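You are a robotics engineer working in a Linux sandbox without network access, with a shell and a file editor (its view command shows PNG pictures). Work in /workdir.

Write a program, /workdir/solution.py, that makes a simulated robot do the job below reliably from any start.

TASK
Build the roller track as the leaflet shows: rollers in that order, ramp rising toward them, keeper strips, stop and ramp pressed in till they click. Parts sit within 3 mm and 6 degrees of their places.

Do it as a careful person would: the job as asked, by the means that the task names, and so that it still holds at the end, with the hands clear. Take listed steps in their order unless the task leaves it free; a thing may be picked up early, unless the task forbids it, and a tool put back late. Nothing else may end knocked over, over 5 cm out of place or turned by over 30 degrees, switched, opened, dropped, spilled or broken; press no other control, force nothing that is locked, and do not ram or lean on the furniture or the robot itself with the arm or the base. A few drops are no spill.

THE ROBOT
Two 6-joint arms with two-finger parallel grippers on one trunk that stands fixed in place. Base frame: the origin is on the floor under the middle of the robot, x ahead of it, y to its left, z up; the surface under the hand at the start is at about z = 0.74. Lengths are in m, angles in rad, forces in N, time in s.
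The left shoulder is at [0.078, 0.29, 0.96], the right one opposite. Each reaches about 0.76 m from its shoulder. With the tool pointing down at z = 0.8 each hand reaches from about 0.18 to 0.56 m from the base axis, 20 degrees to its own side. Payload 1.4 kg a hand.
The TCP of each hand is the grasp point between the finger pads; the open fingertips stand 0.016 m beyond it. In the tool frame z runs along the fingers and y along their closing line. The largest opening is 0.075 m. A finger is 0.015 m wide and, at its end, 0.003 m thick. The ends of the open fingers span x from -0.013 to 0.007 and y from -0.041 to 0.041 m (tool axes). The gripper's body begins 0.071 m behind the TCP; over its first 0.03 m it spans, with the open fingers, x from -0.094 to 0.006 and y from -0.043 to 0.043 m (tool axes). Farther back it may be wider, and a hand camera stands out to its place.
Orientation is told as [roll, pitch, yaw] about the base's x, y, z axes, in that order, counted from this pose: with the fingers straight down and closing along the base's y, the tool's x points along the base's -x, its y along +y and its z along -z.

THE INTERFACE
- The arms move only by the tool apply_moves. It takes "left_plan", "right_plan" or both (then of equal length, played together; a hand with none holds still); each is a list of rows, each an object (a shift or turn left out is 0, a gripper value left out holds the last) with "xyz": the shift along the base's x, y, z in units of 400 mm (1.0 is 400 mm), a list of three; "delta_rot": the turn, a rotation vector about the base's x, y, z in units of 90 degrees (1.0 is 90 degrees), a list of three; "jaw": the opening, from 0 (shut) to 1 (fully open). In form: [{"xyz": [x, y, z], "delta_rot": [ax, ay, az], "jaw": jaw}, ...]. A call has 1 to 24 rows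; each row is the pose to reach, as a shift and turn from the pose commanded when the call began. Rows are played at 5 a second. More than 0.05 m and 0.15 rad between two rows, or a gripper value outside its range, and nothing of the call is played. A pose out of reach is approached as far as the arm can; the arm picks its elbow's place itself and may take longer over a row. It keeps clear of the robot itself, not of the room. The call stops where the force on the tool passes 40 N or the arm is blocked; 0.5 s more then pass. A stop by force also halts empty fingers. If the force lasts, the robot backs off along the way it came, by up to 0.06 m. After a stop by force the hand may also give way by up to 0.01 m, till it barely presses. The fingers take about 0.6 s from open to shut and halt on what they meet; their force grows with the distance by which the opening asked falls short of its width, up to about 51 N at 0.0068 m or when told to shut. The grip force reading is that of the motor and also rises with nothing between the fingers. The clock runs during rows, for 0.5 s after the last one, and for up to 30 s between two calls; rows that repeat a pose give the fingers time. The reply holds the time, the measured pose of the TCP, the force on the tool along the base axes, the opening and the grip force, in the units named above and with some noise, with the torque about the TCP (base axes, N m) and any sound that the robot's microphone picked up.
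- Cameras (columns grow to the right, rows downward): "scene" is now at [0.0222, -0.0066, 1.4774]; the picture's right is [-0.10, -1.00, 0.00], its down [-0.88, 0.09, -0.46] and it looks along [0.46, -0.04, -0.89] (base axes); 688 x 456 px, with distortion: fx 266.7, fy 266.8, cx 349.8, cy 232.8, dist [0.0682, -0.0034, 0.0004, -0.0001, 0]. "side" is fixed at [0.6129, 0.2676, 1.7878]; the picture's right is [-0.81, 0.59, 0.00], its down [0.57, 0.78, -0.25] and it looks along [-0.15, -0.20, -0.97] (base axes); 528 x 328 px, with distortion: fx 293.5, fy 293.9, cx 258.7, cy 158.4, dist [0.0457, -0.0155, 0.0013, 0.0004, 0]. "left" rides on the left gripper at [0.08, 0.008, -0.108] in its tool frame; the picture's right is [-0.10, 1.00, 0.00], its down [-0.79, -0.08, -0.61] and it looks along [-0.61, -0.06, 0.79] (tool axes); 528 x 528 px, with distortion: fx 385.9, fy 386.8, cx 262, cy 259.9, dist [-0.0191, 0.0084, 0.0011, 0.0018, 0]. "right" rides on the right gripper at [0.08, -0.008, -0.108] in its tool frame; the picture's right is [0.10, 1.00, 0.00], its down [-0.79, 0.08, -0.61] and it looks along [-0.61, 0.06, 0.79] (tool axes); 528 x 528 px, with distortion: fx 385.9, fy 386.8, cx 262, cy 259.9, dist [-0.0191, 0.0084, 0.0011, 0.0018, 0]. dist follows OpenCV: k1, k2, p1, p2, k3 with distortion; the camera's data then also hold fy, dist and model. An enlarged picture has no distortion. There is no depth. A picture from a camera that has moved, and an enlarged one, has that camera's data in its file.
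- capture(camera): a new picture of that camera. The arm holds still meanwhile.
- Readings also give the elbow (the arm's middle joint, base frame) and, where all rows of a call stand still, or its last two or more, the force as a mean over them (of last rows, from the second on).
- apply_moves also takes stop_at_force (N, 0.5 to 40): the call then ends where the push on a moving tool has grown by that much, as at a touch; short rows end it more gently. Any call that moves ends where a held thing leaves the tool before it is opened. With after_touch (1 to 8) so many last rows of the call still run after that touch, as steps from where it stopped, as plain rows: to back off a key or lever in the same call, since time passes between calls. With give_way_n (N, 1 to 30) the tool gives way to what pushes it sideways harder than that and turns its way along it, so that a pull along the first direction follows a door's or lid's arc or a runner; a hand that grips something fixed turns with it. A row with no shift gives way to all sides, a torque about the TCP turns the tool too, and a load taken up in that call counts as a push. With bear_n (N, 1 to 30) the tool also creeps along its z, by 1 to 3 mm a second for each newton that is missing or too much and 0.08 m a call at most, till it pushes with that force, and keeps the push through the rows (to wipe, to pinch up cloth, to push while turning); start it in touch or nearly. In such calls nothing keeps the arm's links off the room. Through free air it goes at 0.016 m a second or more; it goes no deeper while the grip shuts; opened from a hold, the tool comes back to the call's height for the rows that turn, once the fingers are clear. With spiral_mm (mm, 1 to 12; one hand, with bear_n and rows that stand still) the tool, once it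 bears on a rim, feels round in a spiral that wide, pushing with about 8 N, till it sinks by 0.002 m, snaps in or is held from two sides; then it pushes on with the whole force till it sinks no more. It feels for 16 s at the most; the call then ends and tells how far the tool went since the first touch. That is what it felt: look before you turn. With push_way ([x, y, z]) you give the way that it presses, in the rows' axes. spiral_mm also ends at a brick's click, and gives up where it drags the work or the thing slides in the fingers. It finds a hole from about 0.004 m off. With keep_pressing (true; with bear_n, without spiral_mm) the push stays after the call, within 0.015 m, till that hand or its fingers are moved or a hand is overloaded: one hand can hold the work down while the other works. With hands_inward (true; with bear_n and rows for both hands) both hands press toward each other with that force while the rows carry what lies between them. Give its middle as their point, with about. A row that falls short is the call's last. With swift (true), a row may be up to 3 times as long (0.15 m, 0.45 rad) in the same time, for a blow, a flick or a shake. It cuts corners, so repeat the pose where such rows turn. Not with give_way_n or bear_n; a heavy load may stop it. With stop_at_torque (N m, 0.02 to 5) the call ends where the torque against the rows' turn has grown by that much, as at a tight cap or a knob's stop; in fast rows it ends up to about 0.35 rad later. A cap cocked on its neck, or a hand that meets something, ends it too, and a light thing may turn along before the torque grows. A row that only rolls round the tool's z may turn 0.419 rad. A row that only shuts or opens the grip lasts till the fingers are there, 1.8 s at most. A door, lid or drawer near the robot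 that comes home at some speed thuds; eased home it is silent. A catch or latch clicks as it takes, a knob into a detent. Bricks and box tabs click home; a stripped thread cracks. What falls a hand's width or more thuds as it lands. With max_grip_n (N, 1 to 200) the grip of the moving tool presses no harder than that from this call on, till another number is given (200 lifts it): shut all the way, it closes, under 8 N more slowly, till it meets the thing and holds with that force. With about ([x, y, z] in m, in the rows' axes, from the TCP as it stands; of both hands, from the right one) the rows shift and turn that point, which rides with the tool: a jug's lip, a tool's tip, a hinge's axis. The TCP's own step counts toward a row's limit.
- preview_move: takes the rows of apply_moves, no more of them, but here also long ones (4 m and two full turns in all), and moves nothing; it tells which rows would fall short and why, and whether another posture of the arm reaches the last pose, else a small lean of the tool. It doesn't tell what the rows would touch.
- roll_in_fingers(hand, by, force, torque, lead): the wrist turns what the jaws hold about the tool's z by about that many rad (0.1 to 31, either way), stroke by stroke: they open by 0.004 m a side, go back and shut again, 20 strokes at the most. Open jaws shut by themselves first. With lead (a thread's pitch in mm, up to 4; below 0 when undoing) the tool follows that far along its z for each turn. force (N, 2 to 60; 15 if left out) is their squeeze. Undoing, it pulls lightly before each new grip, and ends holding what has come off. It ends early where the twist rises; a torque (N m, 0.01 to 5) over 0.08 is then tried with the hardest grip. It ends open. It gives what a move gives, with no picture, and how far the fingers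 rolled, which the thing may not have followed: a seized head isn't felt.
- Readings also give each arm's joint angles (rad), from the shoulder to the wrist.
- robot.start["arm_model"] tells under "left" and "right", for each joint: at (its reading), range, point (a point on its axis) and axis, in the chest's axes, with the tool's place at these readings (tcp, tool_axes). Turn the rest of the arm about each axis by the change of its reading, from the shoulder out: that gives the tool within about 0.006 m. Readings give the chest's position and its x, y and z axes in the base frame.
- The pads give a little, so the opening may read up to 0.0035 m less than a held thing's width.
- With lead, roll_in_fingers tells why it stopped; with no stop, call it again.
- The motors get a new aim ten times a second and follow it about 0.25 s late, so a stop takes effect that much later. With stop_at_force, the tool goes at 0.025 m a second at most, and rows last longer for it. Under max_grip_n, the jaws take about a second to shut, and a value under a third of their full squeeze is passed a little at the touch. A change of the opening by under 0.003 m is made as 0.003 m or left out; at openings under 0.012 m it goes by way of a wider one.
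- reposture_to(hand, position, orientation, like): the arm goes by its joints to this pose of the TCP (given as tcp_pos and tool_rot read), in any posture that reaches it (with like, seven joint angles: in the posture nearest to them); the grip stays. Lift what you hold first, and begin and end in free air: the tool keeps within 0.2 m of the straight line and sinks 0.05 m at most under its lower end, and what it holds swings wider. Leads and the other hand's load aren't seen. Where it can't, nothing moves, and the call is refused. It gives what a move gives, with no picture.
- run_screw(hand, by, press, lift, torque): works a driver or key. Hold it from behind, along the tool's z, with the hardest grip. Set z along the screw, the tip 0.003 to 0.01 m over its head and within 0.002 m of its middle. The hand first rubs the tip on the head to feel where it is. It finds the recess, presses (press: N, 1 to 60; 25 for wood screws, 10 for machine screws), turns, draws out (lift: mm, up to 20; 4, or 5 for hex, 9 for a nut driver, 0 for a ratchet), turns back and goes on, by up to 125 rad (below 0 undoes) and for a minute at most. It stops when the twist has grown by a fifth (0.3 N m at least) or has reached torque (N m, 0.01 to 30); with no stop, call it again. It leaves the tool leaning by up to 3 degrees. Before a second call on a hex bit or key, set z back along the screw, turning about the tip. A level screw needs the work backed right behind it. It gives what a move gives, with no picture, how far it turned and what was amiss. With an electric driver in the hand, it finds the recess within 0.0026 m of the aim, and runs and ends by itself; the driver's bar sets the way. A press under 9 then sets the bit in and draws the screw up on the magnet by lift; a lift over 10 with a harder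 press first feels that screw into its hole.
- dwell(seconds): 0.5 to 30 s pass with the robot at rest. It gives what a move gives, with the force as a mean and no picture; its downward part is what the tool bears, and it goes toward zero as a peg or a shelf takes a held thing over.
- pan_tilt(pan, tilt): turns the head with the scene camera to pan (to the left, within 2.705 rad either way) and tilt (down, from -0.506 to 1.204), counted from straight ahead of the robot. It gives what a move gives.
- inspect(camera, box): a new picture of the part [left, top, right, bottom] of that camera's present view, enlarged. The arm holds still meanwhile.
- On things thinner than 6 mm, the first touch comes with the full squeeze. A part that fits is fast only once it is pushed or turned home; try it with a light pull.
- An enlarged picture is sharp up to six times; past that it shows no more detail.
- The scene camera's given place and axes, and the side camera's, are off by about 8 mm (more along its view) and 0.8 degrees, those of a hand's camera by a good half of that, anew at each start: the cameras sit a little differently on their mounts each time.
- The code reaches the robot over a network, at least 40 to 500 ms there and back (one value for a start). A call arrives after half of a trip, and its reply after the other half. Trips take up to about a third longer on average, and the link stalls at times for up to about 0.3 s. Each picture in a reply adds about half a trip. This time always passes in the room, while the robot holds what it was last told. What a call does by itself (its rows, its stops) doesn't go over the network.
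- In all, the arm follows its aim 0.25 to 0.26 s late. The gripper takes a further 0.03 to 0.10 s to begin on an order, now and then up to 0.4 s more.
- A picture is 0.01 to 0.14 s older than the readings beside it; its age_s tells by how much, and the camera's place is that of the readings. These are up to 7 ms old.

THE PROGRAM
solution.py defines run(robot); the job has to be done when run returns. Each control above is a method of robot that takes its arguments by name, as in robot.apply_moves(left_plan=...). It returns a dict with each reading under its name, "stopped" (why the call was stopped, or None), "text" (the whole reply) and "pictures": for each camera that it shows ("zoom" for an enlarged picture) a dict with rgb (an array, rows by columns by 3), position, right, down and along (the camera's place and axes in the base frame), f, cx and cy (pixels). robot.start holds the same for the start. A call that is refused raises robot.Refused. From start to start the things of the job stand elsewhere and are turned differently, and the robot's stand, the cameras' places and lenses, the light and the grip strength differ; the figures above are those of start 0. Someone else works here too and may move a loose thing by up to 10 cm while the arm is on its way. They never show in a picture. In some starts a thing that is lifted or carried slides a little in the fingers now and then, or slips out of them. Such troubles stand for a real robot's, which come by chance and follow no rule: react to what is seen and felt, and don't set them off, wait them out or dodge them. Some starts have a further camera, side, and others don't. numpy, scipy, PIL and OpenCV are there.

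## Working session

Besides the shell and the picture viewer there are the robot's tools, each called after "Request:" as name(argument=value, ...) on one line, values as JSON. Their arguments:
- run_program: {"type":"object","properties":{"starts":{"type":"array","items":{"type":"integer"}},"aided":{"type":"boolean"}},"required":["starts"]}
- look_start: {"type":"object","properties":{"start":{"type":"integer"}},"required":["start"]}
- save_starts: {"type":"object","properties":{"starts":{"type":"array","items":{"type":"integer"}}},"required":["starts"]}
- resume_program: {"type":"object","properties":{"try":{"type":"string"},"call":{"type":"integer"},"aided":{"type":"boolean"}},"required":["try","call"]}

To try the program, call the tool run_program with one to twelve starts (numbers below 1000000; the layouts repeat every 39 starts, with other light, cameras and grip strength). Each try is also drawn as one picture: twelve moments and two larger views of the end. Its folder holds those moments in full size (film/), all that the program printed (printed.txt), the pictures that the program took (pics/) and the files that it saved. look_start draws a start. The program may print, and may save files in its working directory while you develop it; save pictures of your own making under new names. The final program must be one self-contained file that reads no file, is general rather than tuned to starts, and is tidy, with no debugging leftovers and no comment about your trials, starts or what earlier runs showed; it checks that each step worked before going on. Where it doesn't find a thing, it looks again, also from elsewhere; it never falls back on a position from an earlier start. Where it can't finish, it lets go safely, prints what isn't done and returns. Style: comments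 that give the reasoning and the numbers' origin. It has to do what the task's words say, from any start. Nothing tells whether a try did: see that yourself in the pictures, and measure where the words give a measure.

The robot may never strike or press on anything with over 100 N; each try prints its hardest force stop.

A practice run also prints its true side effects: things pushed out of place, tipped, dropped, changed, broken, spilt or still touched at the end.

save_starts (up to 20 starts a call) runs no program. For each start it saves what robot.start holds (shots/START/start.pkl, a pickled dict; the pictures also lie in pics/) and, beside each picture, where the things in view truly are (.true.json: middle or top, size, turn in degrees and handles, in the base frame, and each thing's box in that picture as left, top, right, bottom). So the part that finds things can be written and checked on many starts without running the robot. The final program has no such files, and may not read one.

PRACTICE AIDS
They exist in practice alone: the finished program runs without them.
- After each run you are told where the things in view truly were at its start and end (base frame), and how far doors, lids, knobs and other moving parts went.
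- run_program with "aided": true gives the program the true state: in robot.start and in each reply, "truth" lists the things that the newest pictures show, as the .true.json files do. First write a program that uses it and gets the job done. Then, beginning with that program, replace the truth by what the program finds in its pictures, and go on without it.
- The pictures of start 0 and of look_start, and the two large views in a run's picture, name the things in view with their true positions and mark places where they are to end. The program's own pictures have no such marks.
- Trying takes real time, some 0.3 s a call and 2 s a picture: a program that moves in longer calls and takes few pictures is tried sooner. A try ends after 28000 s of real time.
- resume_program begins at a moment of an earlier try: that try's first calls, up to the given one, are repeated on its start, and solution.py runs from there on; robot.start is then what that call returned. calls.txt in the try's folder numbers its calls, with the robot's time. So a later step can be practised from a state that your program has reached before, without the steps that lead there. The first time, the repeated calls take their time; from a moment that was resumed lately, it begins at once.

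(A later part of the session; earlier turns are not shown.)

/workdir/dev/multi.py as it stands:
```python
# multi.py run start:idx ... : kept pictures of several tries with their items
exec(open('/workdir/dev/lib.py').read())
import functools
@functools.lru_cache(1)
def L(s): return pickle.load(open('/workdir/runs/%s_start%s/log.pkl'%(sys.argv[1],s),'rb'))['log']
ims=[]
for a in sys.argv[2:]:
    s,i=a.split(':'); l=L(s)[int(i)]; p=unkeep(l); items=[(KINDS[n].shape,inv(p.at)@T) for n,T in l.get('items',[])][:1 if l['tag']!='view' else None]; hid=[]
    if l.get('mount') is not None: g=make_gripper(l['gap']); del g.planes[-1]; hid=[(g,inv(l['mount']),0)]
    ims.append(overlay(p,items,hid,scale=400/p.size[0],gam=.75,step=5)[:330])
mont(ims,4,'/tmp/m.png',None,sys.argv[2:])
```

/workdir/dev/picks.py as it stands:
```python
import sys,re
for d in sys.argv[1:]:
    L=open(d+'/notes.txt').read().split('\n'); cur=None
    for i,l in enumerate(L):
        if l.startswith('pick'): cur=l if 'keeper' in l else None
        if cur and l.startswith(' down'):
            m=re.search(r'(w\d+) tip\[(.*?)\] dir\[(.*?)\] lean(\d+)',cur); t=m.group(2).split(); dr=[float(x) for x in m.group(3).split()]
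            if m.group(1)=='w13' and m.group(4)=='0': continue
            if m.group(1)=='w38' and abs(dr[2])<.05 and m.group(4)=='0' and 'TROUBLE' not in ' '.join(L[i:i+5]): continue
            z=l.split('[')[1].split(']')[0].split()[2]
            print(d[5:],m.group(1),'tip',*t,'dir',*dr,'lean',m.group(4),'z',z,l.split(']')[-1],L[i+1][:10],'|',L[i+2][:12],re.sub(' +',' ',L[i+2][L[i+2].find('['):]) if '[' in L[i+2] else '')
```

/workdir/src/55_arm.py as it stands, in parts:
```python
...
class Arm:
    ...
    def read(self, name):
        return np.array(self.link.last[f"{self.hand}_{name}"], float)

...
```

```bash
cd /workdir; f(){ sed -n "$2,$3p" runs/035_start$1/notes.txt | grep -v "settle\|review\|channel again" | cut -c1-125; echo ----; }; f 6 660 700;  f 6 780 805; f 14 478 505; f 14 573 600
```

```text
   sink -2 [-0.5 -0.3  2.5] [-0.6  1.   4.3]
inserted 0
 channel 0.73 [-0.4 -0.2  0.2  0.2 -0.3  0. ]
 sits stop [0.6  0.39] [-0.2 -0.3  0.6  0.6 -0.3 -0.2]
   #117 sits call 873
SEATED stop t 1786 [([0.445, 0.275, 0.779], -90.0, 0)] [([0.444, 0.05, 0.756], -90.0, 0)]
press stop left 0.0 [ 0.  0. -1.]
 channel 0.68 [ 0.3  0.2 -0.2  0.3  0.3  0.2]
   touch [ 0.1 -1.4  0.6] [0.3 0.1 6.2]
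   >> 881 apply_moves heard: snap
   press 11 [-0.7  0.6 -2.1] [ 2.6 -0.6 14.5]
pressed True 0.6 [([0.444, 0.275, 0.778], -90.0, 0)]
   #118 view call 893
CHECKPOINT step3 call 894 t 1819.2
pick ramp left cost 10.3 [0.67  0.208 0.755] w43 tip[-5  0 13] dir[-0.87  0.    0.5 ] lean0
 loose ramp [0.91 0.73 0.47 0.54 0.53 0.55 0.52 0.68 0.52 0.6  0.38 0.28 0.36 0.29 0.31 0.43 0.32 0.5 ] [-0.8 -0.2 -0.5] [ 1.
   #119 loose call 899
 down [ 0.3 -0.2  0.4] [-0.2  0.   0.8] open 63
 gap 42.3 of 43.2 force 51
 held 0.91 gap 42.3 [ 0.  -0.   0.3 -0.1  0.2  0.1]
   #120 held call 908
next air cost 9.2 [0.328 0.017 0.853]
to right w29 tip[ 0  1 21] dir[ 0.    0.26 -0.97] lean0
 held 0.80 gap 42.3 [-0.1  0.  -0.1  0.1  0.7  0. ]
   #121 held call 912
 held 0.91 gap 42.3 [ 0.2 -0.1 -0.5 -0.2 -0.6  0.1]
   #122 held call 918
 offered 0.84 [ 0.9  0.8  0.5  2.  -0.1  0.5]
   #123 offered call 919
 in [0.4 0.4 1.1]
 gap 28.6 of 29.2 force 51
 held 0.74 gap 28.3 [-0.6 -0.2  2.7  0.6  2.  -0.1]
----
   #132 view call 996
next goal cost 3.9 [ 0.443 -0.172  0.753]
 held 0.71 gap 28.3 [ 0.   0.   0.  -0.1 -0.1  0. ]
   #133 held call 1001
 channel 0.75 [-0.1  0.  -1.   0.2  0.2  0.1]
   sink 13 [ 0.8  0.1 22.3] [-0.4 -0.3  7.4]
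   rub 1.5
   sink 15 [ 3.3  0.2 22.4] [-1.1 -0.5  3.9]
   rub 3.0
   sink 15 [ 3.5  0.  22.3] [-3.2  0.1  3. ]
   sink 8 [ 3.   1.3 21.9] [-1.2  0.   8.4]
   rub 4.0
   sink 15 [ 4.2  0.5 22.4] [-2.4 -0.4  4. ]
 held 0.75 gap 28.3 [ 0.1  0.  -0.2 -0.2  0.1  0.1]
   #134 held call 1010
 channel 0.75 [-0.1  0.1 -1.2  0.2  0.3  0.1]
   sink 13 [ 0.2  0.4 22.7] [-0.9  0.2  7.7]
   rub 1.5
   sink 16 [ 2.7 -0.  22.6] [-1.4 -0.6  3.2]
   sink 9 [ 1.9  1.3 22.5] [-2.2 -0.9  8.4]
   rub 3.0
   sink 15 [ 2.8 -0.  22.8] [-3.1 -0.6  3.2]
----
 down [ 0.1 -0.4  0.2] [0.2 0.1 0. ] open 63
 gap 42.2 of 43.2 force 58
 held 0.84 gap 42.2 [-0.1  0.1 -0.7  0.1 -1.3 -0. ]
   #95 held call 668
next air cost 9.3 [0.328 0.017 0.853]
to right w29 tip[ 0  1 21] dir[ 0.    0.26 -0.97] lean0
 held 0.75 gap 42.2 [ 0.2 -0.3  0.2 -0.3  1.4  0. ]
   #96 held call 673
 held 0.90 gap 42.2 [-0.4  0.  -0.4 -0.2 -3.5 -0.1]
   #97 held call 678
 offered 0.79 [ 1.5  0.9 -0.3  1.9  1.4  0.6]
   #98 offered call 679
 in [-0.1  0.3  0.6]
 gap 28.2 of 29.2 force 59
 held 0.60 gap 28.2 [-0.1 -0.6  0.6 -0.1 -0.2 -0.1]
   #99 held call 689
next goal cost 0.8 [ 0.451 -0.258  0.753]
 held 0.72 gap 28.2 [ 0.1  0.2 -0.1  0.2  0.   0.2]
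   #100 held call 694
 channel 0.74 [ 0.3  0.7 -0.5 -0.   0.1  0.6]
   sink 13 [ 1.2 -0.4 21.9] [-0.8 -0.4  7.6]
   rub 1.5
   sink 15 [ 1.8 -1.5 21.9] [-1.8 -0.4  3.9]
   rub 3.0
----
   #106 view call 758
next goal cost 3.8 [ 0.453 -0.258  0.753]
 held 0.71 gap 28.2 [ 0.   0.1 -0.1  0.   0.   0.1]
   #107 held call 763
 channel 0.73 [ 0.   0.  -0.9  0.1  0.3 -0.1]
   sink 13 [ 0.1  0.2 22.7] [-0.6 -0.1  7.6]
   rub 1.5
   sink 16 [ 0.2 -1.  22.7] [-2.6 -1.   5.4]
   rub 3.0
   sink 16 [ 2.8 -0.4 22.8] [-2.6  0.   4.2]
   rub 4.0
   sink 16 [ 3.3 -0.3 22.8] [-3.7  0.7  3.2]
 held 0.74 gap 28.2 [-0.  -0.   0.1  0.1 -0.1 -0. ]
   #108 held call 771
 channel 0.74 [ 0.1  0.6 -0.8  0.1  0.4 -0. ]
   sink 13 [-0.1  0.3 22.7] [-1.2  0.   8. ]
   rub 1.5
   sink 16 [ 0.4 -1.2 22.7] [-4.2 -0.9  4.3]
   sink 9 [ 0.1  0.3 22.4] [-1.4 -0.4 10.9]
   rub 3.0
   sink 15 [ 2.1 -0.2 22.3] [-1.3  0.1  3.5]
   sink 8 [ 1.9  0.6 22. ] [-1.7  0.   9.5]
   rub 4.0
   sink 15 [ 2.3 -0.2 22.4] [-2.9  0.4  5.2]
----
```

```bash
cd /workdir; python3 dev/multi.py 035 14:97 14:98 14:99 14:100 14:107 6:133; sed -n 600,680p runs/035_start14/notes.txt | grep -v "settle\|review\|channel again\|rub\|#" | cut -c1-125 | awk '!(/sink/ && ++n%5)' | head -50
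```

```text
 held 0.68 gap 28.2 [-0.   0.   0.  -0.1 -0.1  0. ]
 channel 0.73 [-0.1  0.1 -0.9  0.   0.4  0.1]
inserted 2
 channel 0.68 [ 0.   0.6 -0.1  0.2  0.3 -0.1]
 sits ramp [0.82 0.56 0.44 0.45 0.63 0.47 0.68 0.51 0.56 0.62 0.36 0.55] [ 0.3 -0.5  2.8 -0.4  1.7 -0.3]
SEATED ramp t 1487 [([0.448, -0.253, 0.765], -95.0, 0)] [([0.464, -0.031, 0.756], -94.0, 0)]
press ramp right 0.0 [ 0.  0. -1.]
 channel 0.71 [-0.2 -0.6 -0.1  0.3 -0.1 -0.3]
   touch [ 0.4  1.5 -0.3] [2.7 0.4 6.1]
   press 11 [ 0.2  1.2 -1.5] [-0.5  0.2 12.4]
   >> 796 apply_moves heard: snap
   press 18 [-0.5  0.7 -2.8] [ 1.2 -0.3 23. ]
pressed True -0.3 [([0.448, -0.253, 0.764], -94.0, 0)]
CHECKPOINT step4 call 809 t 1514.8
```

View /tmp/m.png

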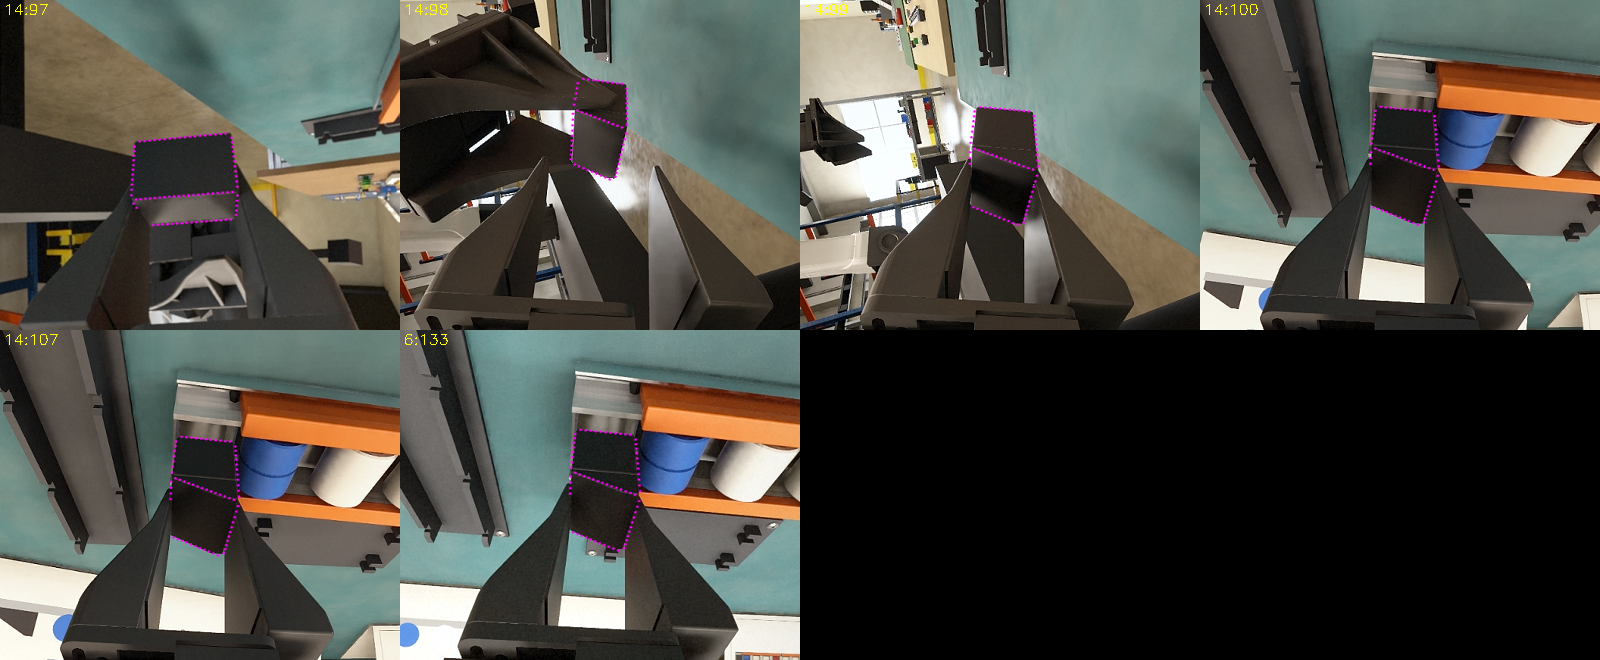

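```bash
cd /workdir; cat > dev/sinks.py <<'E'
import sys,re,glob
for d in sys.argv[1:]:
    L=open(d+'/notes.txt').read().split('\n'); kind=None; row=[]; how=''
    for l in L:
        if l.startswith('pick '): kind=l.split()[1]; how=l[l.rindex(' w'):]
        if l.startswith('to '): how='HO'+l[l.rindex(' w'):]
        if kind in('ramp','stop'):
            if l.startswith('   sink'): v=re.findall(r'-?\d+\.?\d*',l); row.append('%s:(%s,%s,%s)'%tuple(v[:4]))
            if l.startswith('   rub'): row.append('R')
            if l.startswith(' channel 0') and row: row.append('|')
            if l.startswith('inserted') or l.startswith('TROUBLE') and row:
                s=' '.join(row); print(d[-7:],kind,how,l[:12],'n=%d'%s.count('|'),s.split('|')[-1][:150]); row=[]
E
python3 dev/sinks.py runs/035_start*
```

```text
start10 stop HO w21 tip[ 0  0 49] dir[ 0.  0. -1.] lean0 inserted 0 n=0 19:(0.2,-0.5,19.1) 12:(0.3,-0.7,15.1) 5:(0.8,-0.5,3.9) -2:(0.7,-0.7,-1.6)
start10 ramp HO w29 tip[ 0  0 21] dir[ 0.  0. -1.] lean0 inserted 0 n=0 13:(-0.3,-0.3,13.9) 6:(-0.4,-0.2,6.9) -1:(-0.5,0.4,-0.6)
start13 stop  w21 tip[ 0  0 49] dir[ 0.  0. -1.] lean0 inserted 0 n=1  19:(0.5,-0.8,20.) 12:(1.2,0.1,12.4) 5:(0.6,0.6,7.) -2:(0.9,0.5,-0.5)
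start13 ramp HO w29 tip[ 0 -1 21] dir[ 0.   -0.26 -0.97] lean0 inserted 0 n=0 13:(-0.8,-0.8,8.4) 6:(-1.6,-0.3,6.2) -1:(-1.6,-0.5,1.9)
start14 stop  w50 tip[ 6  0 56] dir[ 0.87 -0.   -0.5 ] lean0 inserted 0 n=0 19:(-0.1,-0.2,18.1) 12:(0.2,-0.1,12.6) 5:(0.3,-0.5,4.3) -2:(0.3,-0.4,-1.9)
start14 ramp HO w29 tip[ 0  1 21] dir[ 0.    0.26 -0.97] lean0 TROUBLE the  n=5  13:(-0.2,0.2,23.) R 16:(0.2,-1.,23.1) R 16:(0.4,-1.2,23.) 9:(0.3,-0.1,22.7) R 16:(3.3,0.5,22.9)
start14 ramp HO w29 tip[ 0  1 21] dir[ 0.    0.26 -0.97] lean0 inserted 2 n=2  13:(-2.1,0.2,11.8) 6:(-1.8,0.1,5.1) -1:(-2.,0.2,-1.)
start15 stop HO w21 tip[ 0  2 49] dir[ 0.    0.26 -0.97] lean0 inserted 0 n=0 19:(-0.2,-0.1,18.8) 12:(-0.2,0.,12.9) 5:(-0.2,0.1,5.7) -2:(0.,0.1,-0.8)
start15 ramp HO w29 tip[ 0  0 21] dir[ 0.  0. -1.] lean0 inserted 0 n=0 13:(-0.,0.5,12.9) 6:(-0.3,-1.1,5.6) -1:(-0.3,-1.3,-1.2)
start17 stop HO w21 tip[ 0  0 49] dir[ 0.  0. -1.] lean0 inserted 0 n=0 19:(0.4,0.3,18.5) 12:(-0.4,-0.3,11.1) 5:(0.3,-0.8,5.1) -2:(0.6,-1.1,-2.)
start17 ramp HO w29 tip[ 0  1 21] dir[ 0.    0.26 -0.97] lean0 inserted 0 n=2  13:(-0.6,0.2,12.9) 6:(-0.9,-0.5,6.3) -1:(-1.2,-0.4,5.4) -5:(-1.2,-0.6,4.3) R -3:(-0.9,-0.2,4.1) -5:(-1.,-0.7,3.8)
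_start4 stop HO w21 tip[ 0  0 49] dir[ 0.  0. -1.] lean0 inserted 0 n=0 19:(1.,0.3,18.6) 12:(0.5,-0.7,10.6) 5:(0.6,-1.,5.2) -2:(0.8,-0.7,-2.1)
_start4 ramp HO w29 tip[ 0  0 21] dir[ 0.  0. -1.] lean0 inserted 0 n=0 13:(-0.8,-0.2,12.9) 6:(-0.5,0.8,4.2) -1:(-0.7,1.,-2.6)
_start5 stop HO w21 tip[ 0  0 49] dir[ 0.  0. -1.] lean0 inserted 0 n=0 19:(-0.7,-0.2,20.4) 12:(0.3,0.8,12.8) 5:(0.1,0.7,6.1) -2:(0.5,0.9,-1.)
_start5 ramp HO w29 tip[ 0  0 21] dir[ 0.  0. -1.] lean0 inserted 0 n=1  13:(-0.3,0.1,12.8) 6:(0.,0.2,11.1) -1:(0.2,0.1,-0.6)
_start6 stop HO w21 tip[ 0  0 49] dir[ 0.  0. -1.] lean0 inserted 0 n=0 19:(-0.5,-0.4,18.3) 12:(-0.5,-0.5,10.3) 5:(-0.8,-0.4,3.1) -2:(-0.5,-0.3,2.5)
_start6 ramp HO w29 tip[ 0  1 21] dir[ 0.    0.26 -0.97] lean0 TROUBLE the  n=5  13:(-0.8,0.7,22.2) R 15:(0.,-0.6,22.5) R 16:(2.6,0.5,22.5) R 16:(2.8,0.5,22.5) 9:(2.4,1.7,21.8)
_start6 ramp HO w29 tip[ 0  1 21] dir[ 0.    0.26 -0.97] lean0 inserted 3 n=3  13:(-1.7,-0.4,13.6) 6:(-1.7,-0.2,5.8) -1:(-1.7,0.1,-2.2)
_start7 stop HO w21 tip[ 0  0 49] dir[ 0.  0. -1.] lean0 inserted 0 n=0 19:(0.,0.6,18.4) 12:(-0.,1.6,11.8) 5:(0.3,2.2,4.8) -2:(0.1,2.6,-1.6)
_start7 ramp HO w29 tip[ 0  0 21] dir[ 0.  0. -1.] lean0 inserted 0 n=0 13:(-0.6,1.3,13.7) 6:(-0.5,1.,5.8) -1:(-0.6,0.9,-1.1)
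_start7 ramp  w29 tip[ 0  0 21] dir[ 0.  0. -1.] lean0 inserted 2 n=3  13:(-0.3,0.1,13.1) 6:(-0.7,1.1,6.5) -1:(-0.5,1.,-0.4)
```

```bash
cd /workdir; f(){ sed -n "$2,$3p" runs/035_start$1/notes.txt | grep -v "settle\|review\|channel again" | cut -c1-125; echo ----; }; grep -n "TROUBLE\|SEATED keeper" runs/035_start15/notes.txt | cut -c1-140; f 15 372 412; f 15 523 575
```

```text
140:TROUBLE stopped in row 6 (right hand): the held thing left the tool; the commanded pose is now the measured one
304:SEATED keeper strip t 712 [([0.417, -0.252, 0.763], -91.0, 0)] [([0.391, -0.148, 0.756], -91.0, 0)]
354:SEATED keeper strip t 828 [([0.421, -0.045, 0.763], 89.0, 0)] [([0.391, -0.148, 0.756], -91.0, 0)]
410:SEATED keeper strip t 980 [([0.361, -0.251, 0.763], 89.0, 0)] [([0.391, -0.148, 0.756], -91.0, 0)]
481:TROUBLE the keeper strip doesn't go in
522:TROUBLE the keeper strip doesn't go in
555:SEATED keeper strip t 1316 [([0.365, -0.044, 0.763], -91.0, 0)] [([0.391, -0.148, 0.756], -91.0, 0)]
 held 0.81 gap 36.7 [ 0.8 -0.1 -0.   0.7 -0.3 -1.8]
   #81 held call 511
next air cost 6.9 [0.326 0.012 0.847]
to right w13 tip[ 0  0 30] dir[ 0.  0. -1.] lean0
 held 0.70 gap 36.7 [-1.5  0.   1.   0.8  0.3  0.3]
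   #82 held call 515
 held 0.76 gap 36.5 [-0.8 -0.   0.3 -0.1  0.4  0.3]
   #83 held call 521
 offered 0.77 [-3.2 -2.2 -0.2 -0.2 -1.9 -0.4]
   #84 offered call 522
 in [ 0.5  0.3 -0.2]
 gap 12.0 of 13.2 force 53
 held 0.73 gap 12.0 [-0.   0.1  2.3  5.3 -1.9  0.4]
   #85 held call 532
next goal cost 0.1 [ 0.37  -0.244  0.748]
 held 0.77 gap 12.0 [ 0.1 -0.3 -1.8 -5.4  3.6 -0.3]
   #86 held call 539
 channel 0.83 [ 0.   1.2  0.7  0.6  0.1 -0. ]
 held 0.90 gap 12.0 [-0.1 -0.  -1.5 -0.  -0.3 -0. ]
   #87 held call 541
 channel 0.75 [ 0.4 -0.3  1.   0.5  0.1 -0.1]
   wall [ 0.7  1.9 -0. ] [-0.8  0.2  0.1]
   low [-1.3  1.1  1. ] [0.2 0.1 0.2]
   slide 5 [0.3 0.4 1.1] [ 0.3 -0.5 -0.6]
   slide 1 [-0.4  0.5  0.1] [-1.4 -0.9  0. ]
   slide -3 [0.3 0.1 0.2] [-0.8 -1.9  0.5]
   slide -7 [ 3.6  0.5 -0.1] [-1.8 -2.6  1.2]
   slide -11 [ 6.4  0.3 -0. ] [-2.4 -3.1  1.3]
   level [ 3.9 -0.1  3.3] [ 0.2 -3.3  5.5]
inserted 0
 channel 0.74 [ 1.1  0.9  1.1  0.4  0.3 -0.2]
 sits keeper strip [0.9  0.31] [-0.3 -0.7  1.9 -2.1  0.   0. ]
   #88 sits call 554
SEATED keeper strip t 980 [([0.361, -0.251, 0.763], 89.0, 0)] [([0.391, -0.148, 0.756], -91.0, 0)]
press keeper strip right 0.0 [ 0.  0. -1.]
----
   #108 view call 694
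put away keeper strip [0.36  0.12  0.793] 0.1
   #109 view call 712
pick keeper strip right cost 0.8 [0.36  0.121 0.759] w13 tip[ 0  0 30] dir[-0.17  0.   -0.98] lean0
 loose keeper strip [0.89 0.22 0.87] [ 0.1  0.7 -0.1] [-0.5 -0.4  0.1] up 88.1
   #110 loose call 717
 down [-0.9 -1.2 -3.8] [ 1.6  1.9 -0.6] open 33
 gap 12.1 of 13.2 force 53
 held 0.85 gap 12.1 [-0.6 -0.1 -1.5 -0.2 -0.6  0. ]
   #111 held call 723
next goal cost 8.1 [ 0.372 -0.038  0.748]
 held 0.71 gap 12.0 [ 0.2 -0.1  0.6  0.1 -1.7  0.3]
   #112 held call 729
 channel 0.73 [ 0.  -0.2  1.2  0.4  0.1  0.1]
   wall [-1.2  2.2 -0.7] [ 0.1  0.2 -0.3]
   low [ 0.1  1.6 -0.2] [ 0.2 -0.4  0.4]
   slide 5 [ 2.4 -1.  -2.1] [ 1.7  1.7 -1. ]
   slide 1 [ 3.6 -1.1 -2.9] [ 1.2  1.9 -0.6]
   slide -3 [ 3.7 -0.8 -2.8] [2.2 1.9 0. ]
   slide -7 [ 6.8 -0.8 -1.7] [ 1.6  3.1 -0.2]
   level [ 4.3 -0.2  4.9] [-2.6 -2.2  1.9]
inserted 0
 channel 0.73 [-0.6  0.6  1.3  0.4  0.3 -0.1]
 sits keeper strip [0.82 0.46] [-0.9 -1.   1.8 -1.   0.2  0.1]
   #113 sits call 741
SEATED keeper strip t 1316 [([0.365, -0.044, 0.763], -91.0, 0)] [([0.391, -0.148, 0.756], -91.0, 0)]
press keeper strip left 0.0 [ 0.  0. -1.]
 channel 0.71 [ 1.3 -0.4 -0.2 -0.2  0.1  0.2]
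   touch [ 0.1 -1.3 -0.2] [-0.1  1.2  5.9]
   press 11 [ 1.5  1.6 -2.5] [-0.4 -0.4 14. ]
   press 18 [ 1.   1.9 -4.5] [-0.8  0.4 20.9]
   >> 754 apply_moves heard: snap
   press 25 [-0.3  3.4 -7.8] [ 0.7 -3.9 27.9]
pressed True -0.2 [([0.365, -0.044, 0.762], -91.0, 0)]
   #114 view call 767
CHECKPOINT step2 call 768 t 1358.1
pick stop left cost 7.9 [ 0.292 -0.117  0.752] w43 tip[ 7  0 14] dir[ 0.97 -0.    0.26] lean0
 loose stop [0.84 0.39] [ 0.8 -0.9  0.2] [-1.  -0.8 -0.6] up -3.5
   #115 loose call 773
 down [-0.1 -0.4  0.1] [-0.5  1.4  1. ] open 63
----
```

```bash
cd /workdir; f(){ sed -n "$2,$3p" runs/035_start$1/notes.txt | grep -v "settle\|review\|channel again" | cut -c1-125; echo ----; }; f 15 420 468; python3 dev/multi.py 035 15:92 15:94 15:95 15:96 15:100 15:112
```

```text
pick keeper strip right cost 7.8 [ 0.592 -0.23   0.745] w38 tip[40 -1 19] dir[ 0.26 -0.97  0.  ] lean0
 loose keeper strip [0.8  0.6  0.81 0.81] [-0.4  0.2 -0.1] [-0.8  2.2  0.1] up 7.5
   #89 loose call 570
 down [0.4 0.5 0.7] [-1.  -0.6  3.9] open 46
 gap 36.8 of 38.0 force 53
 held 0.81 gap 36.8 [ 1.7 -0.2  0.1 -8.  -0.8  1.8]
   #90 held call 577
next air cost 7.1 [ 0.384 -0.013  0.874]
to left w13 tip[ 0  0 30] dir[ 0.  0. -1.] lean0
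 held 0.85 gap 36.8 [-1.1 -0.   1.6  1.4  0.2 -0.2]
   #91 held call 582
 held 0.82 gap 36.8 [-0.4  0.   0.2  0.3  0.1 -0. ]
   #92 held call 587
 offered 0.65 [-1.1 -2.8 -0.4  2.5 -1.   0.6]
   #93 offered call 588
 in [ 0.  -0.2  0.3]
 gap 12.0 of 13.2 force 53
 held 0.67 gap 12.0 [-0.   0.  -1.3  0.1  0.7  0.1]
   #94 held call 598
next goal cost 1.2 [ 0.374 -0.038  0.748]
 held 0.79 gap 12.0 [-0.   0.1 -0.4 -0.  -0.2 -0.1]
   #95 held call 603
 channel 0.69 [ 0.2 -2.1 -0.2  0.5 -0.3  0.2]
   wall [-0.3  2.9  0.8] [-2.2  0.7  0.1]
   low [-1.9  4.   8.6] [-2.3  2.8  3.9]
 held 0.83 gap 12.0 [-0.  -0.  -0.2  0.  -0.9  0.1]
   #96 held call 609
 channel 0.68 [ 0.2  0.  -0.4  0.4 -0.2 -0.1]
   wall [-0.   2.5  1.6] [-3.9  2.2  0.9]
   low [-1.7  3.5  9.8] [-1.1  2.6  3.6]
 held 0.82 gap 12.0 [ 0.   0.1 -0.1 -0.  -0.5 -0. ]
   #97 held call 614
 channel 0.69 [-0.  -0.  -0.4  0.4 -0.3 -0. ]
   wall [0.  2.8 1.4] [-3.6  3.3  1.8]
   low [-1.3  3.2  8.7] [-1.6  0.4  5. ]
 held 0.74 gap 12.0 [-0.  -0.1  0.2  0.  -0.9  0. ]
   #98 held call 620
 channel 0.71 [ 0.3 -0.2 -0.1  0.3 -0.3 -0. ]
   wall [-1.6  2.6  0.8] [ 0.8 -1.8  1.2]
   low [-2.4  3.3  8.9] [-2.3  1.3  4.1]
----
```

View /tmp/m.png

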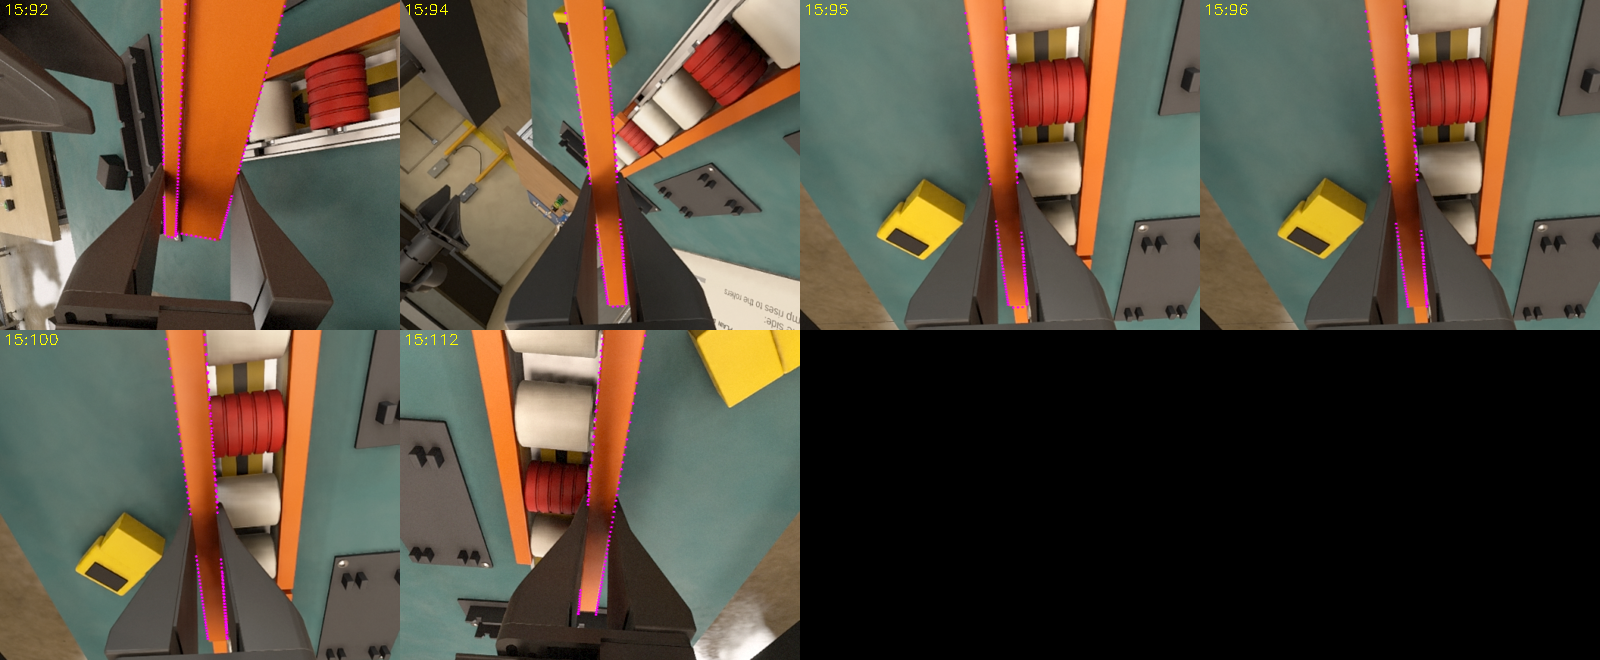

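```bash
cd /workdir; f(){ sed -n "$2,$3p" runs/035_start$1/notes.txt | grep -v "settle\|channel again" | sed 's/review .*(.\(ram\)/review ..\1/' | cut -c1-150; echo ----; }; f 5 462 483; f 7 366 378; f 14 368 380; f 17 345 357; f 9 328 334; f 4 503 516; f 13 499 512
```

```text
   #98 held call 614
 channel 0.74 [ 0.1 -0.  -0.1  0.4  0.1 -0. ]
   wall [-2.2  7.7 -2.4] [-2.5  1.7 -0.1]
   low [-2.9  9.3  0.2] [-0.1  0.8  0.8]
   slide 5 [-1.   8.7 -0.4] [-2.4  2.8  0.6]
   slide 1 [-1.2  8.4 -1.2] [-3.   2.5 -0.2]
   slide -3 [ 2.   8.4 -0.1] [-1.6  3.  -0.3]
   slide -7 [5.3 8.  0.4] [-1.4  4.4  0.7]
   level [2.4 7.  3.8] [ 0.9 -1.1  2.1]
inserted 3
 channel 0.66 [-2.   1.6  0.4  0.3 -0.3 -0.3]
 sits keeper strip [-0.12 -0.45] [ 0.7 -3.7  0.3  0.6 -0.7 -0.2]
   #99 sits call 626
 loose keeper strip [ 0.77 -0.19  0.73] [ 1.3  2.  -0.4] [-8.6  1.2  1.4] up 87.6
   #100 loose call 626
TROUBLE the keeper strip is not in its seat
 review ..ram', 0.71)]
   #101 view call 639
pick keeper strip right cost 2.0 [0.377 0.056 0.761] w13 tip[-52   0  32] dir[ 0.  0. -1.] lean0
 channel 0.61 [ 0.6 -0.9 -0.4  0.2  0.  -0.2]
----
 loose keeper strip [0.74 0.33 0.74 0.74] [ 0.4 -0.1  0.3] [-0.4  0.7 -1.1] up 7.7
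   #79 loose call 514
 down [ 0.9 -2.1  3.4] [-6.2  0.4  5.4] open 75
 gap 7.0 of 38.0 force 58
TROUBLE the fingers missed the keeper strip
 review ..ram', 0.95)]
   #80 view call 535
pick keeper strip right cost 10.7 [ 0.706 -0.294  0.745] w38 tip[-60   1  19] dir[ 0.71 -0.71  0.  ] lean0
 loose keeper strip [0.79 0.35 0.79 0.8 ] [-0.4  0.1 -0.3] [ 0.5  1.  -1.7] up 7.9
----
 loose keeper strip [0.81 0.27 0.81 0.81] [-0.2 -0.9 -0.2] [ 0.1 -2.2 -1.4] up 7.6
   #77 loose call 501
 down [-0.2 -1.3  2.9] [-0.1  0.6  6.5] open 66
 gap 0.0 of 38.0 force 45
TROUBLE the fingers missed the keeper strip
 review ..ram', 0.88)]
   #78 view call 522
pick keeper strip left cost 11.1 [0.658 0.068 0.745] w38 tip[60  2 19] dir[-0.26 -0.96  0.07] lean0
 loose keeper strip [0.86 0.5  0.86 0.88] [ 0.4 -0.6 -0.1] [ 1.1  0.7 -3.8] up 7.7
----
pick keeper strip left cost 9.4 [ 0.606 -0.014  0.745] w38 tip[80 -1 19] dir[-0.26 -0.97  0.  ] lean0
 loose keeper strip [0.92 0.52 0.92 0.95] [-0.1 -0.7 -0. ] [ 1.1  2.  -3.5] up 7.7
   #72 loose call 478
 down [-0.6 -0.9  6.2] [-8.3  3.6  6.5] open 58
TROUBLE the fingers met something beside the keeper strip
 review ..ram', 0.88)]
   #73 view call 495
pick keeper strip left cost 12.4 [ 0.607 -0.012  0.742] w38 tip[60  5 19] dir[-0.71 -0.71  0.  ] lean0
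 loose keeper strip [0.8  0.31 0.8  0.82] [0.1 0.2 0. ] [-0.8 -3.   3.1] up 7.6
----
pick keeper strip left cost 8.4 [0.512 0.119 0.746] w38 tip[40  0 19] dir[ 0.26 -0.97  0.  ] lean0
 loose keeper strip [0.88 0.5  0.89 0.91] [ 0.1 -0.2 -0.1] [ 3.3 -0.1 -3.3] up 7.7
   #75 loose call 491
 down [-0.1 -0.4  7.2] [0.  1.  7.8] open 58
TROUBLE the fingers met something beside the keeper strip
----
CHECKPOINT step3 call 677 t 1231.4
pick ramp left cost 8.0 [0.301 0.031 0.755] w43 tip[-6  0 18] dir[-1.  0. -0.] lean0
 loose ramp [0.09 0.12 0.12 0.1  0.07 0.08 0.1  0.08 0.09 0.09 0.1  0.07 0.11 0.1  0.09 0.11 0.11 0.12 0.17] [-0.4  0.7 -1. ] [-0.5 -1.4 -0.6] up 1.6
   #103 loose call 682
TROUBLE the ramp is not where it was
 review ..ram+', 0.94)]
   #104 view call 695
pick ramp left cost 8.0 [ 0.327 -0.036  0.755] w43 tip[-6  0 18] dir[-1.  0. -0.] lean0
 loose ramp [0.75 0.48 0.58 0.5  0.64 0.41 0.5  0.56 0.55 0.67 0.48 0.58 0.54 0.58 0.42 0.61 0.47 0.37] [ 0.7  0.6 -0.1] [ 0.5 -1.5 -0.3] up 2.3
   #105 loose call 700
----
CHECKPOINT step3 call 697 t 1294.1
pick ramp left cost 9.9 [0.261 0.141 0.755] w43 tip[-5  0 15] dir[-0.87  0.   -0.5 ] lean0
 loose ramp [0.05 0.09 0.06 0.04 0.03 0.03 0.05 0.05 0.04 0.04 0.1  0.12 0.07 0.11 0.06 0.04 0.09 0.04 0.17] [ 97.5  12.9 -66.6] [-1.  -1.4  7.7] up 1
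   #100 loose call 703
TROUBLE the ramp is not where it was
 review ..ram+', 0.79)]
   #101 view call 717
pick ramp left cost 8.8 [0.293 0.053 0.756] w43 tip[-6  0 16] dir[-0.97  0.   -0.26] lean0
 loose ramp [0.87 0.37 0.55 0.55 0.47 0.51 0.52 0.58 0.68 0.56 0.35 0.43 0.32 0.41 0.67 0.37 0.42 0.34] [-0.5  1.8 -0.1] [-0.3 -0.1 -0.8] up -0.2
   #102 loose call 722
----
```

```bash
cd /workdir; python3 dev/multi.py 035 17:72 17:73 9:75 7:79 7:80 14:77 14:78 7:81; python3 dev/picks.py runs/035_start* 2>&1 | cut -c1-150 | head -50
```

```text
035_start10 w8 tip 0 1 34 dir 0.0 -0.91 -0.42 lean 0 z -1.7  open 16  gap 7.1 o |  held 0.83 g [ 0.7 1.6 4.8 20.6 -0.7 0.4]
035_start10 w38 tip 0 3 19 dir 0.5 -0.86 0.06 lean 15 z 0.6  open 54  gap 36.2  |  held 0.84 g [-5.8 0.3 4.5 2.5 2.4 -1.9]
035_start13 w8 tip -40 2 34 dir 0.0 -0.97 -0.26 lean 0 z 2.4  open 28  gap 7.1 o |  held 0.73 g [ 2.1 0.5 -1. 5.5 0.9 0.4]
035_start14 w13 tip 0 0 32 dir 0.0 0.0 -1.0 lean 10 z -1.4  open 34  gap 12.2  |  held 0.87 g [ 0. -0.1 -1.4 -0.2 2.2 -0.1]
035_start14 w38 tip 40 3 19 dir -0.5 -0.86 0.06 lean 15 z 2.9  open 66  gap 0.0 o | TROUBLE the  
035_start14 w38 tip 60 2 19 dir -0.26 -0.96 0.07 lean 0 z 4.4  open 58  gap 36.8  |  held 0.77 g [1.1 0.1 0.1 0.5 0. 0.2]
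035_start17 w38 tip 80 -1 19 dir -0.26 -0.97 0.0 lean 0 z 6.2  open 58 TROUBLE th |  channel aga [0.8 0.8 0.61 0.59] [ 0.2 -0. 0. 0. -0. -0.1]
035_start36 w38 tip 80 1 19 dir -0.71 -0.7 -0.07 lean 0 z -5.2  open 50  gap 36.7  |  held 0.70 g [-4.6 -0.1 5.6 0.3 0.7 -0.5]
035_start36 w8 tip 40 1 34 dir -0.26 -0.74 -0.62 lean 0 z -0.2  open 16  gap 7.1 o |  held 0.35 g [-0.5 0.5 -0.7 22.9 -1.1 -6.2]
035_start4 w38 tip 80 2 19 dir -0.26 -0.96 0.07 lean 0 z 5.1  open 58  gap 36.7  |  held 0.85 g [ 0.7 -0. 1.4 1. 0.2 -0.3]
035_start5 w38 tip 40 1 19 dir -0.71 -0.7 -0.07 lean 0 z -2.5  open 58  gap 36.6  |  held 0.71 g [-1.9 -0.2 2.2 0.7 0.5 -0.4]
035_start5 w38 tip 40 -2 19 dir -0.26 -0.96 -0.1 lean 0 z 0.5  open 58  gap 36.7  |  held 0.73 g [-1.5 -0.1 0. -2. -0. -2. ]
035_start5 w38 tip -20 -1 19 dir 0.26 -0.96 -0.13 lean 0 z -0.4  open 58  gap 36.6  |  held 0.73 g [ 5.8 0.3 1.4 -3.1 0.5 0.6]
035_start6 w38 tip 20 0 19 dir 0.0 -1.0 0.07 lean 0 z 2.8  open 58  gap 37.0  |  held 0.92 g [-0. -0.5 -0.6 -0. 0.8 -0.1]
035_start7 w13 tip 0 0 32 dir 0.0 0.0 -1.0 lean 20 z -1.3  open 36  gap 13.1  |  held 0.77 g [ -0. -0.1 -0.1 -13.4 0.2 -0.2]
035_start7 w13 tip -52 0 32 dir 0.17 -0.0 -0.98 lean 20 z 0.3  open 36  gap 13.4  |  held 0.55 g [ -0. -1.1 -1.7 -18.5 -0.7 3.3]
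035_start7 w38 tip -60 3 19 dir 0.5 -0.86 0.06 lean 28 z 3.4  open 75  gap 7.0 o | TROUBLE the  
035_start7 w8 tip 20 2 34 dir 0.26 -0.81 -0.53 lean 0 z -0.4  open 16  gap 7.0 o |  held 0.46 g [ 0.3 -1. -0.2 14.3 -1.1 4.5]
035_start9 w38 tip 0 -3 19 dir 0.0 -1.0 -0.1 lean 0 z -0.8  open 58  gap 36.6  |  held 0.79 g [ 0. -0. 0.7 1.5 1.1 -0.1]
035_start9 w38 tip 40 0 19 dir 0.26 -0.97 0.0 lean 0 z 7.2  open 58 TROUBLE th |  channel aga [0.81 0.81 0.62 0.62] [-0.4 0. 0. 0. 0. 0.1]
035_start9 w8 tip -20 0 34 dir 0.0 -0.84 -0.54 lean 0 z -2.1  open 20  gap 7.0 o |  held 0.66 g [-0. -0.5 -2.8 12. 0.1 0.2]
```

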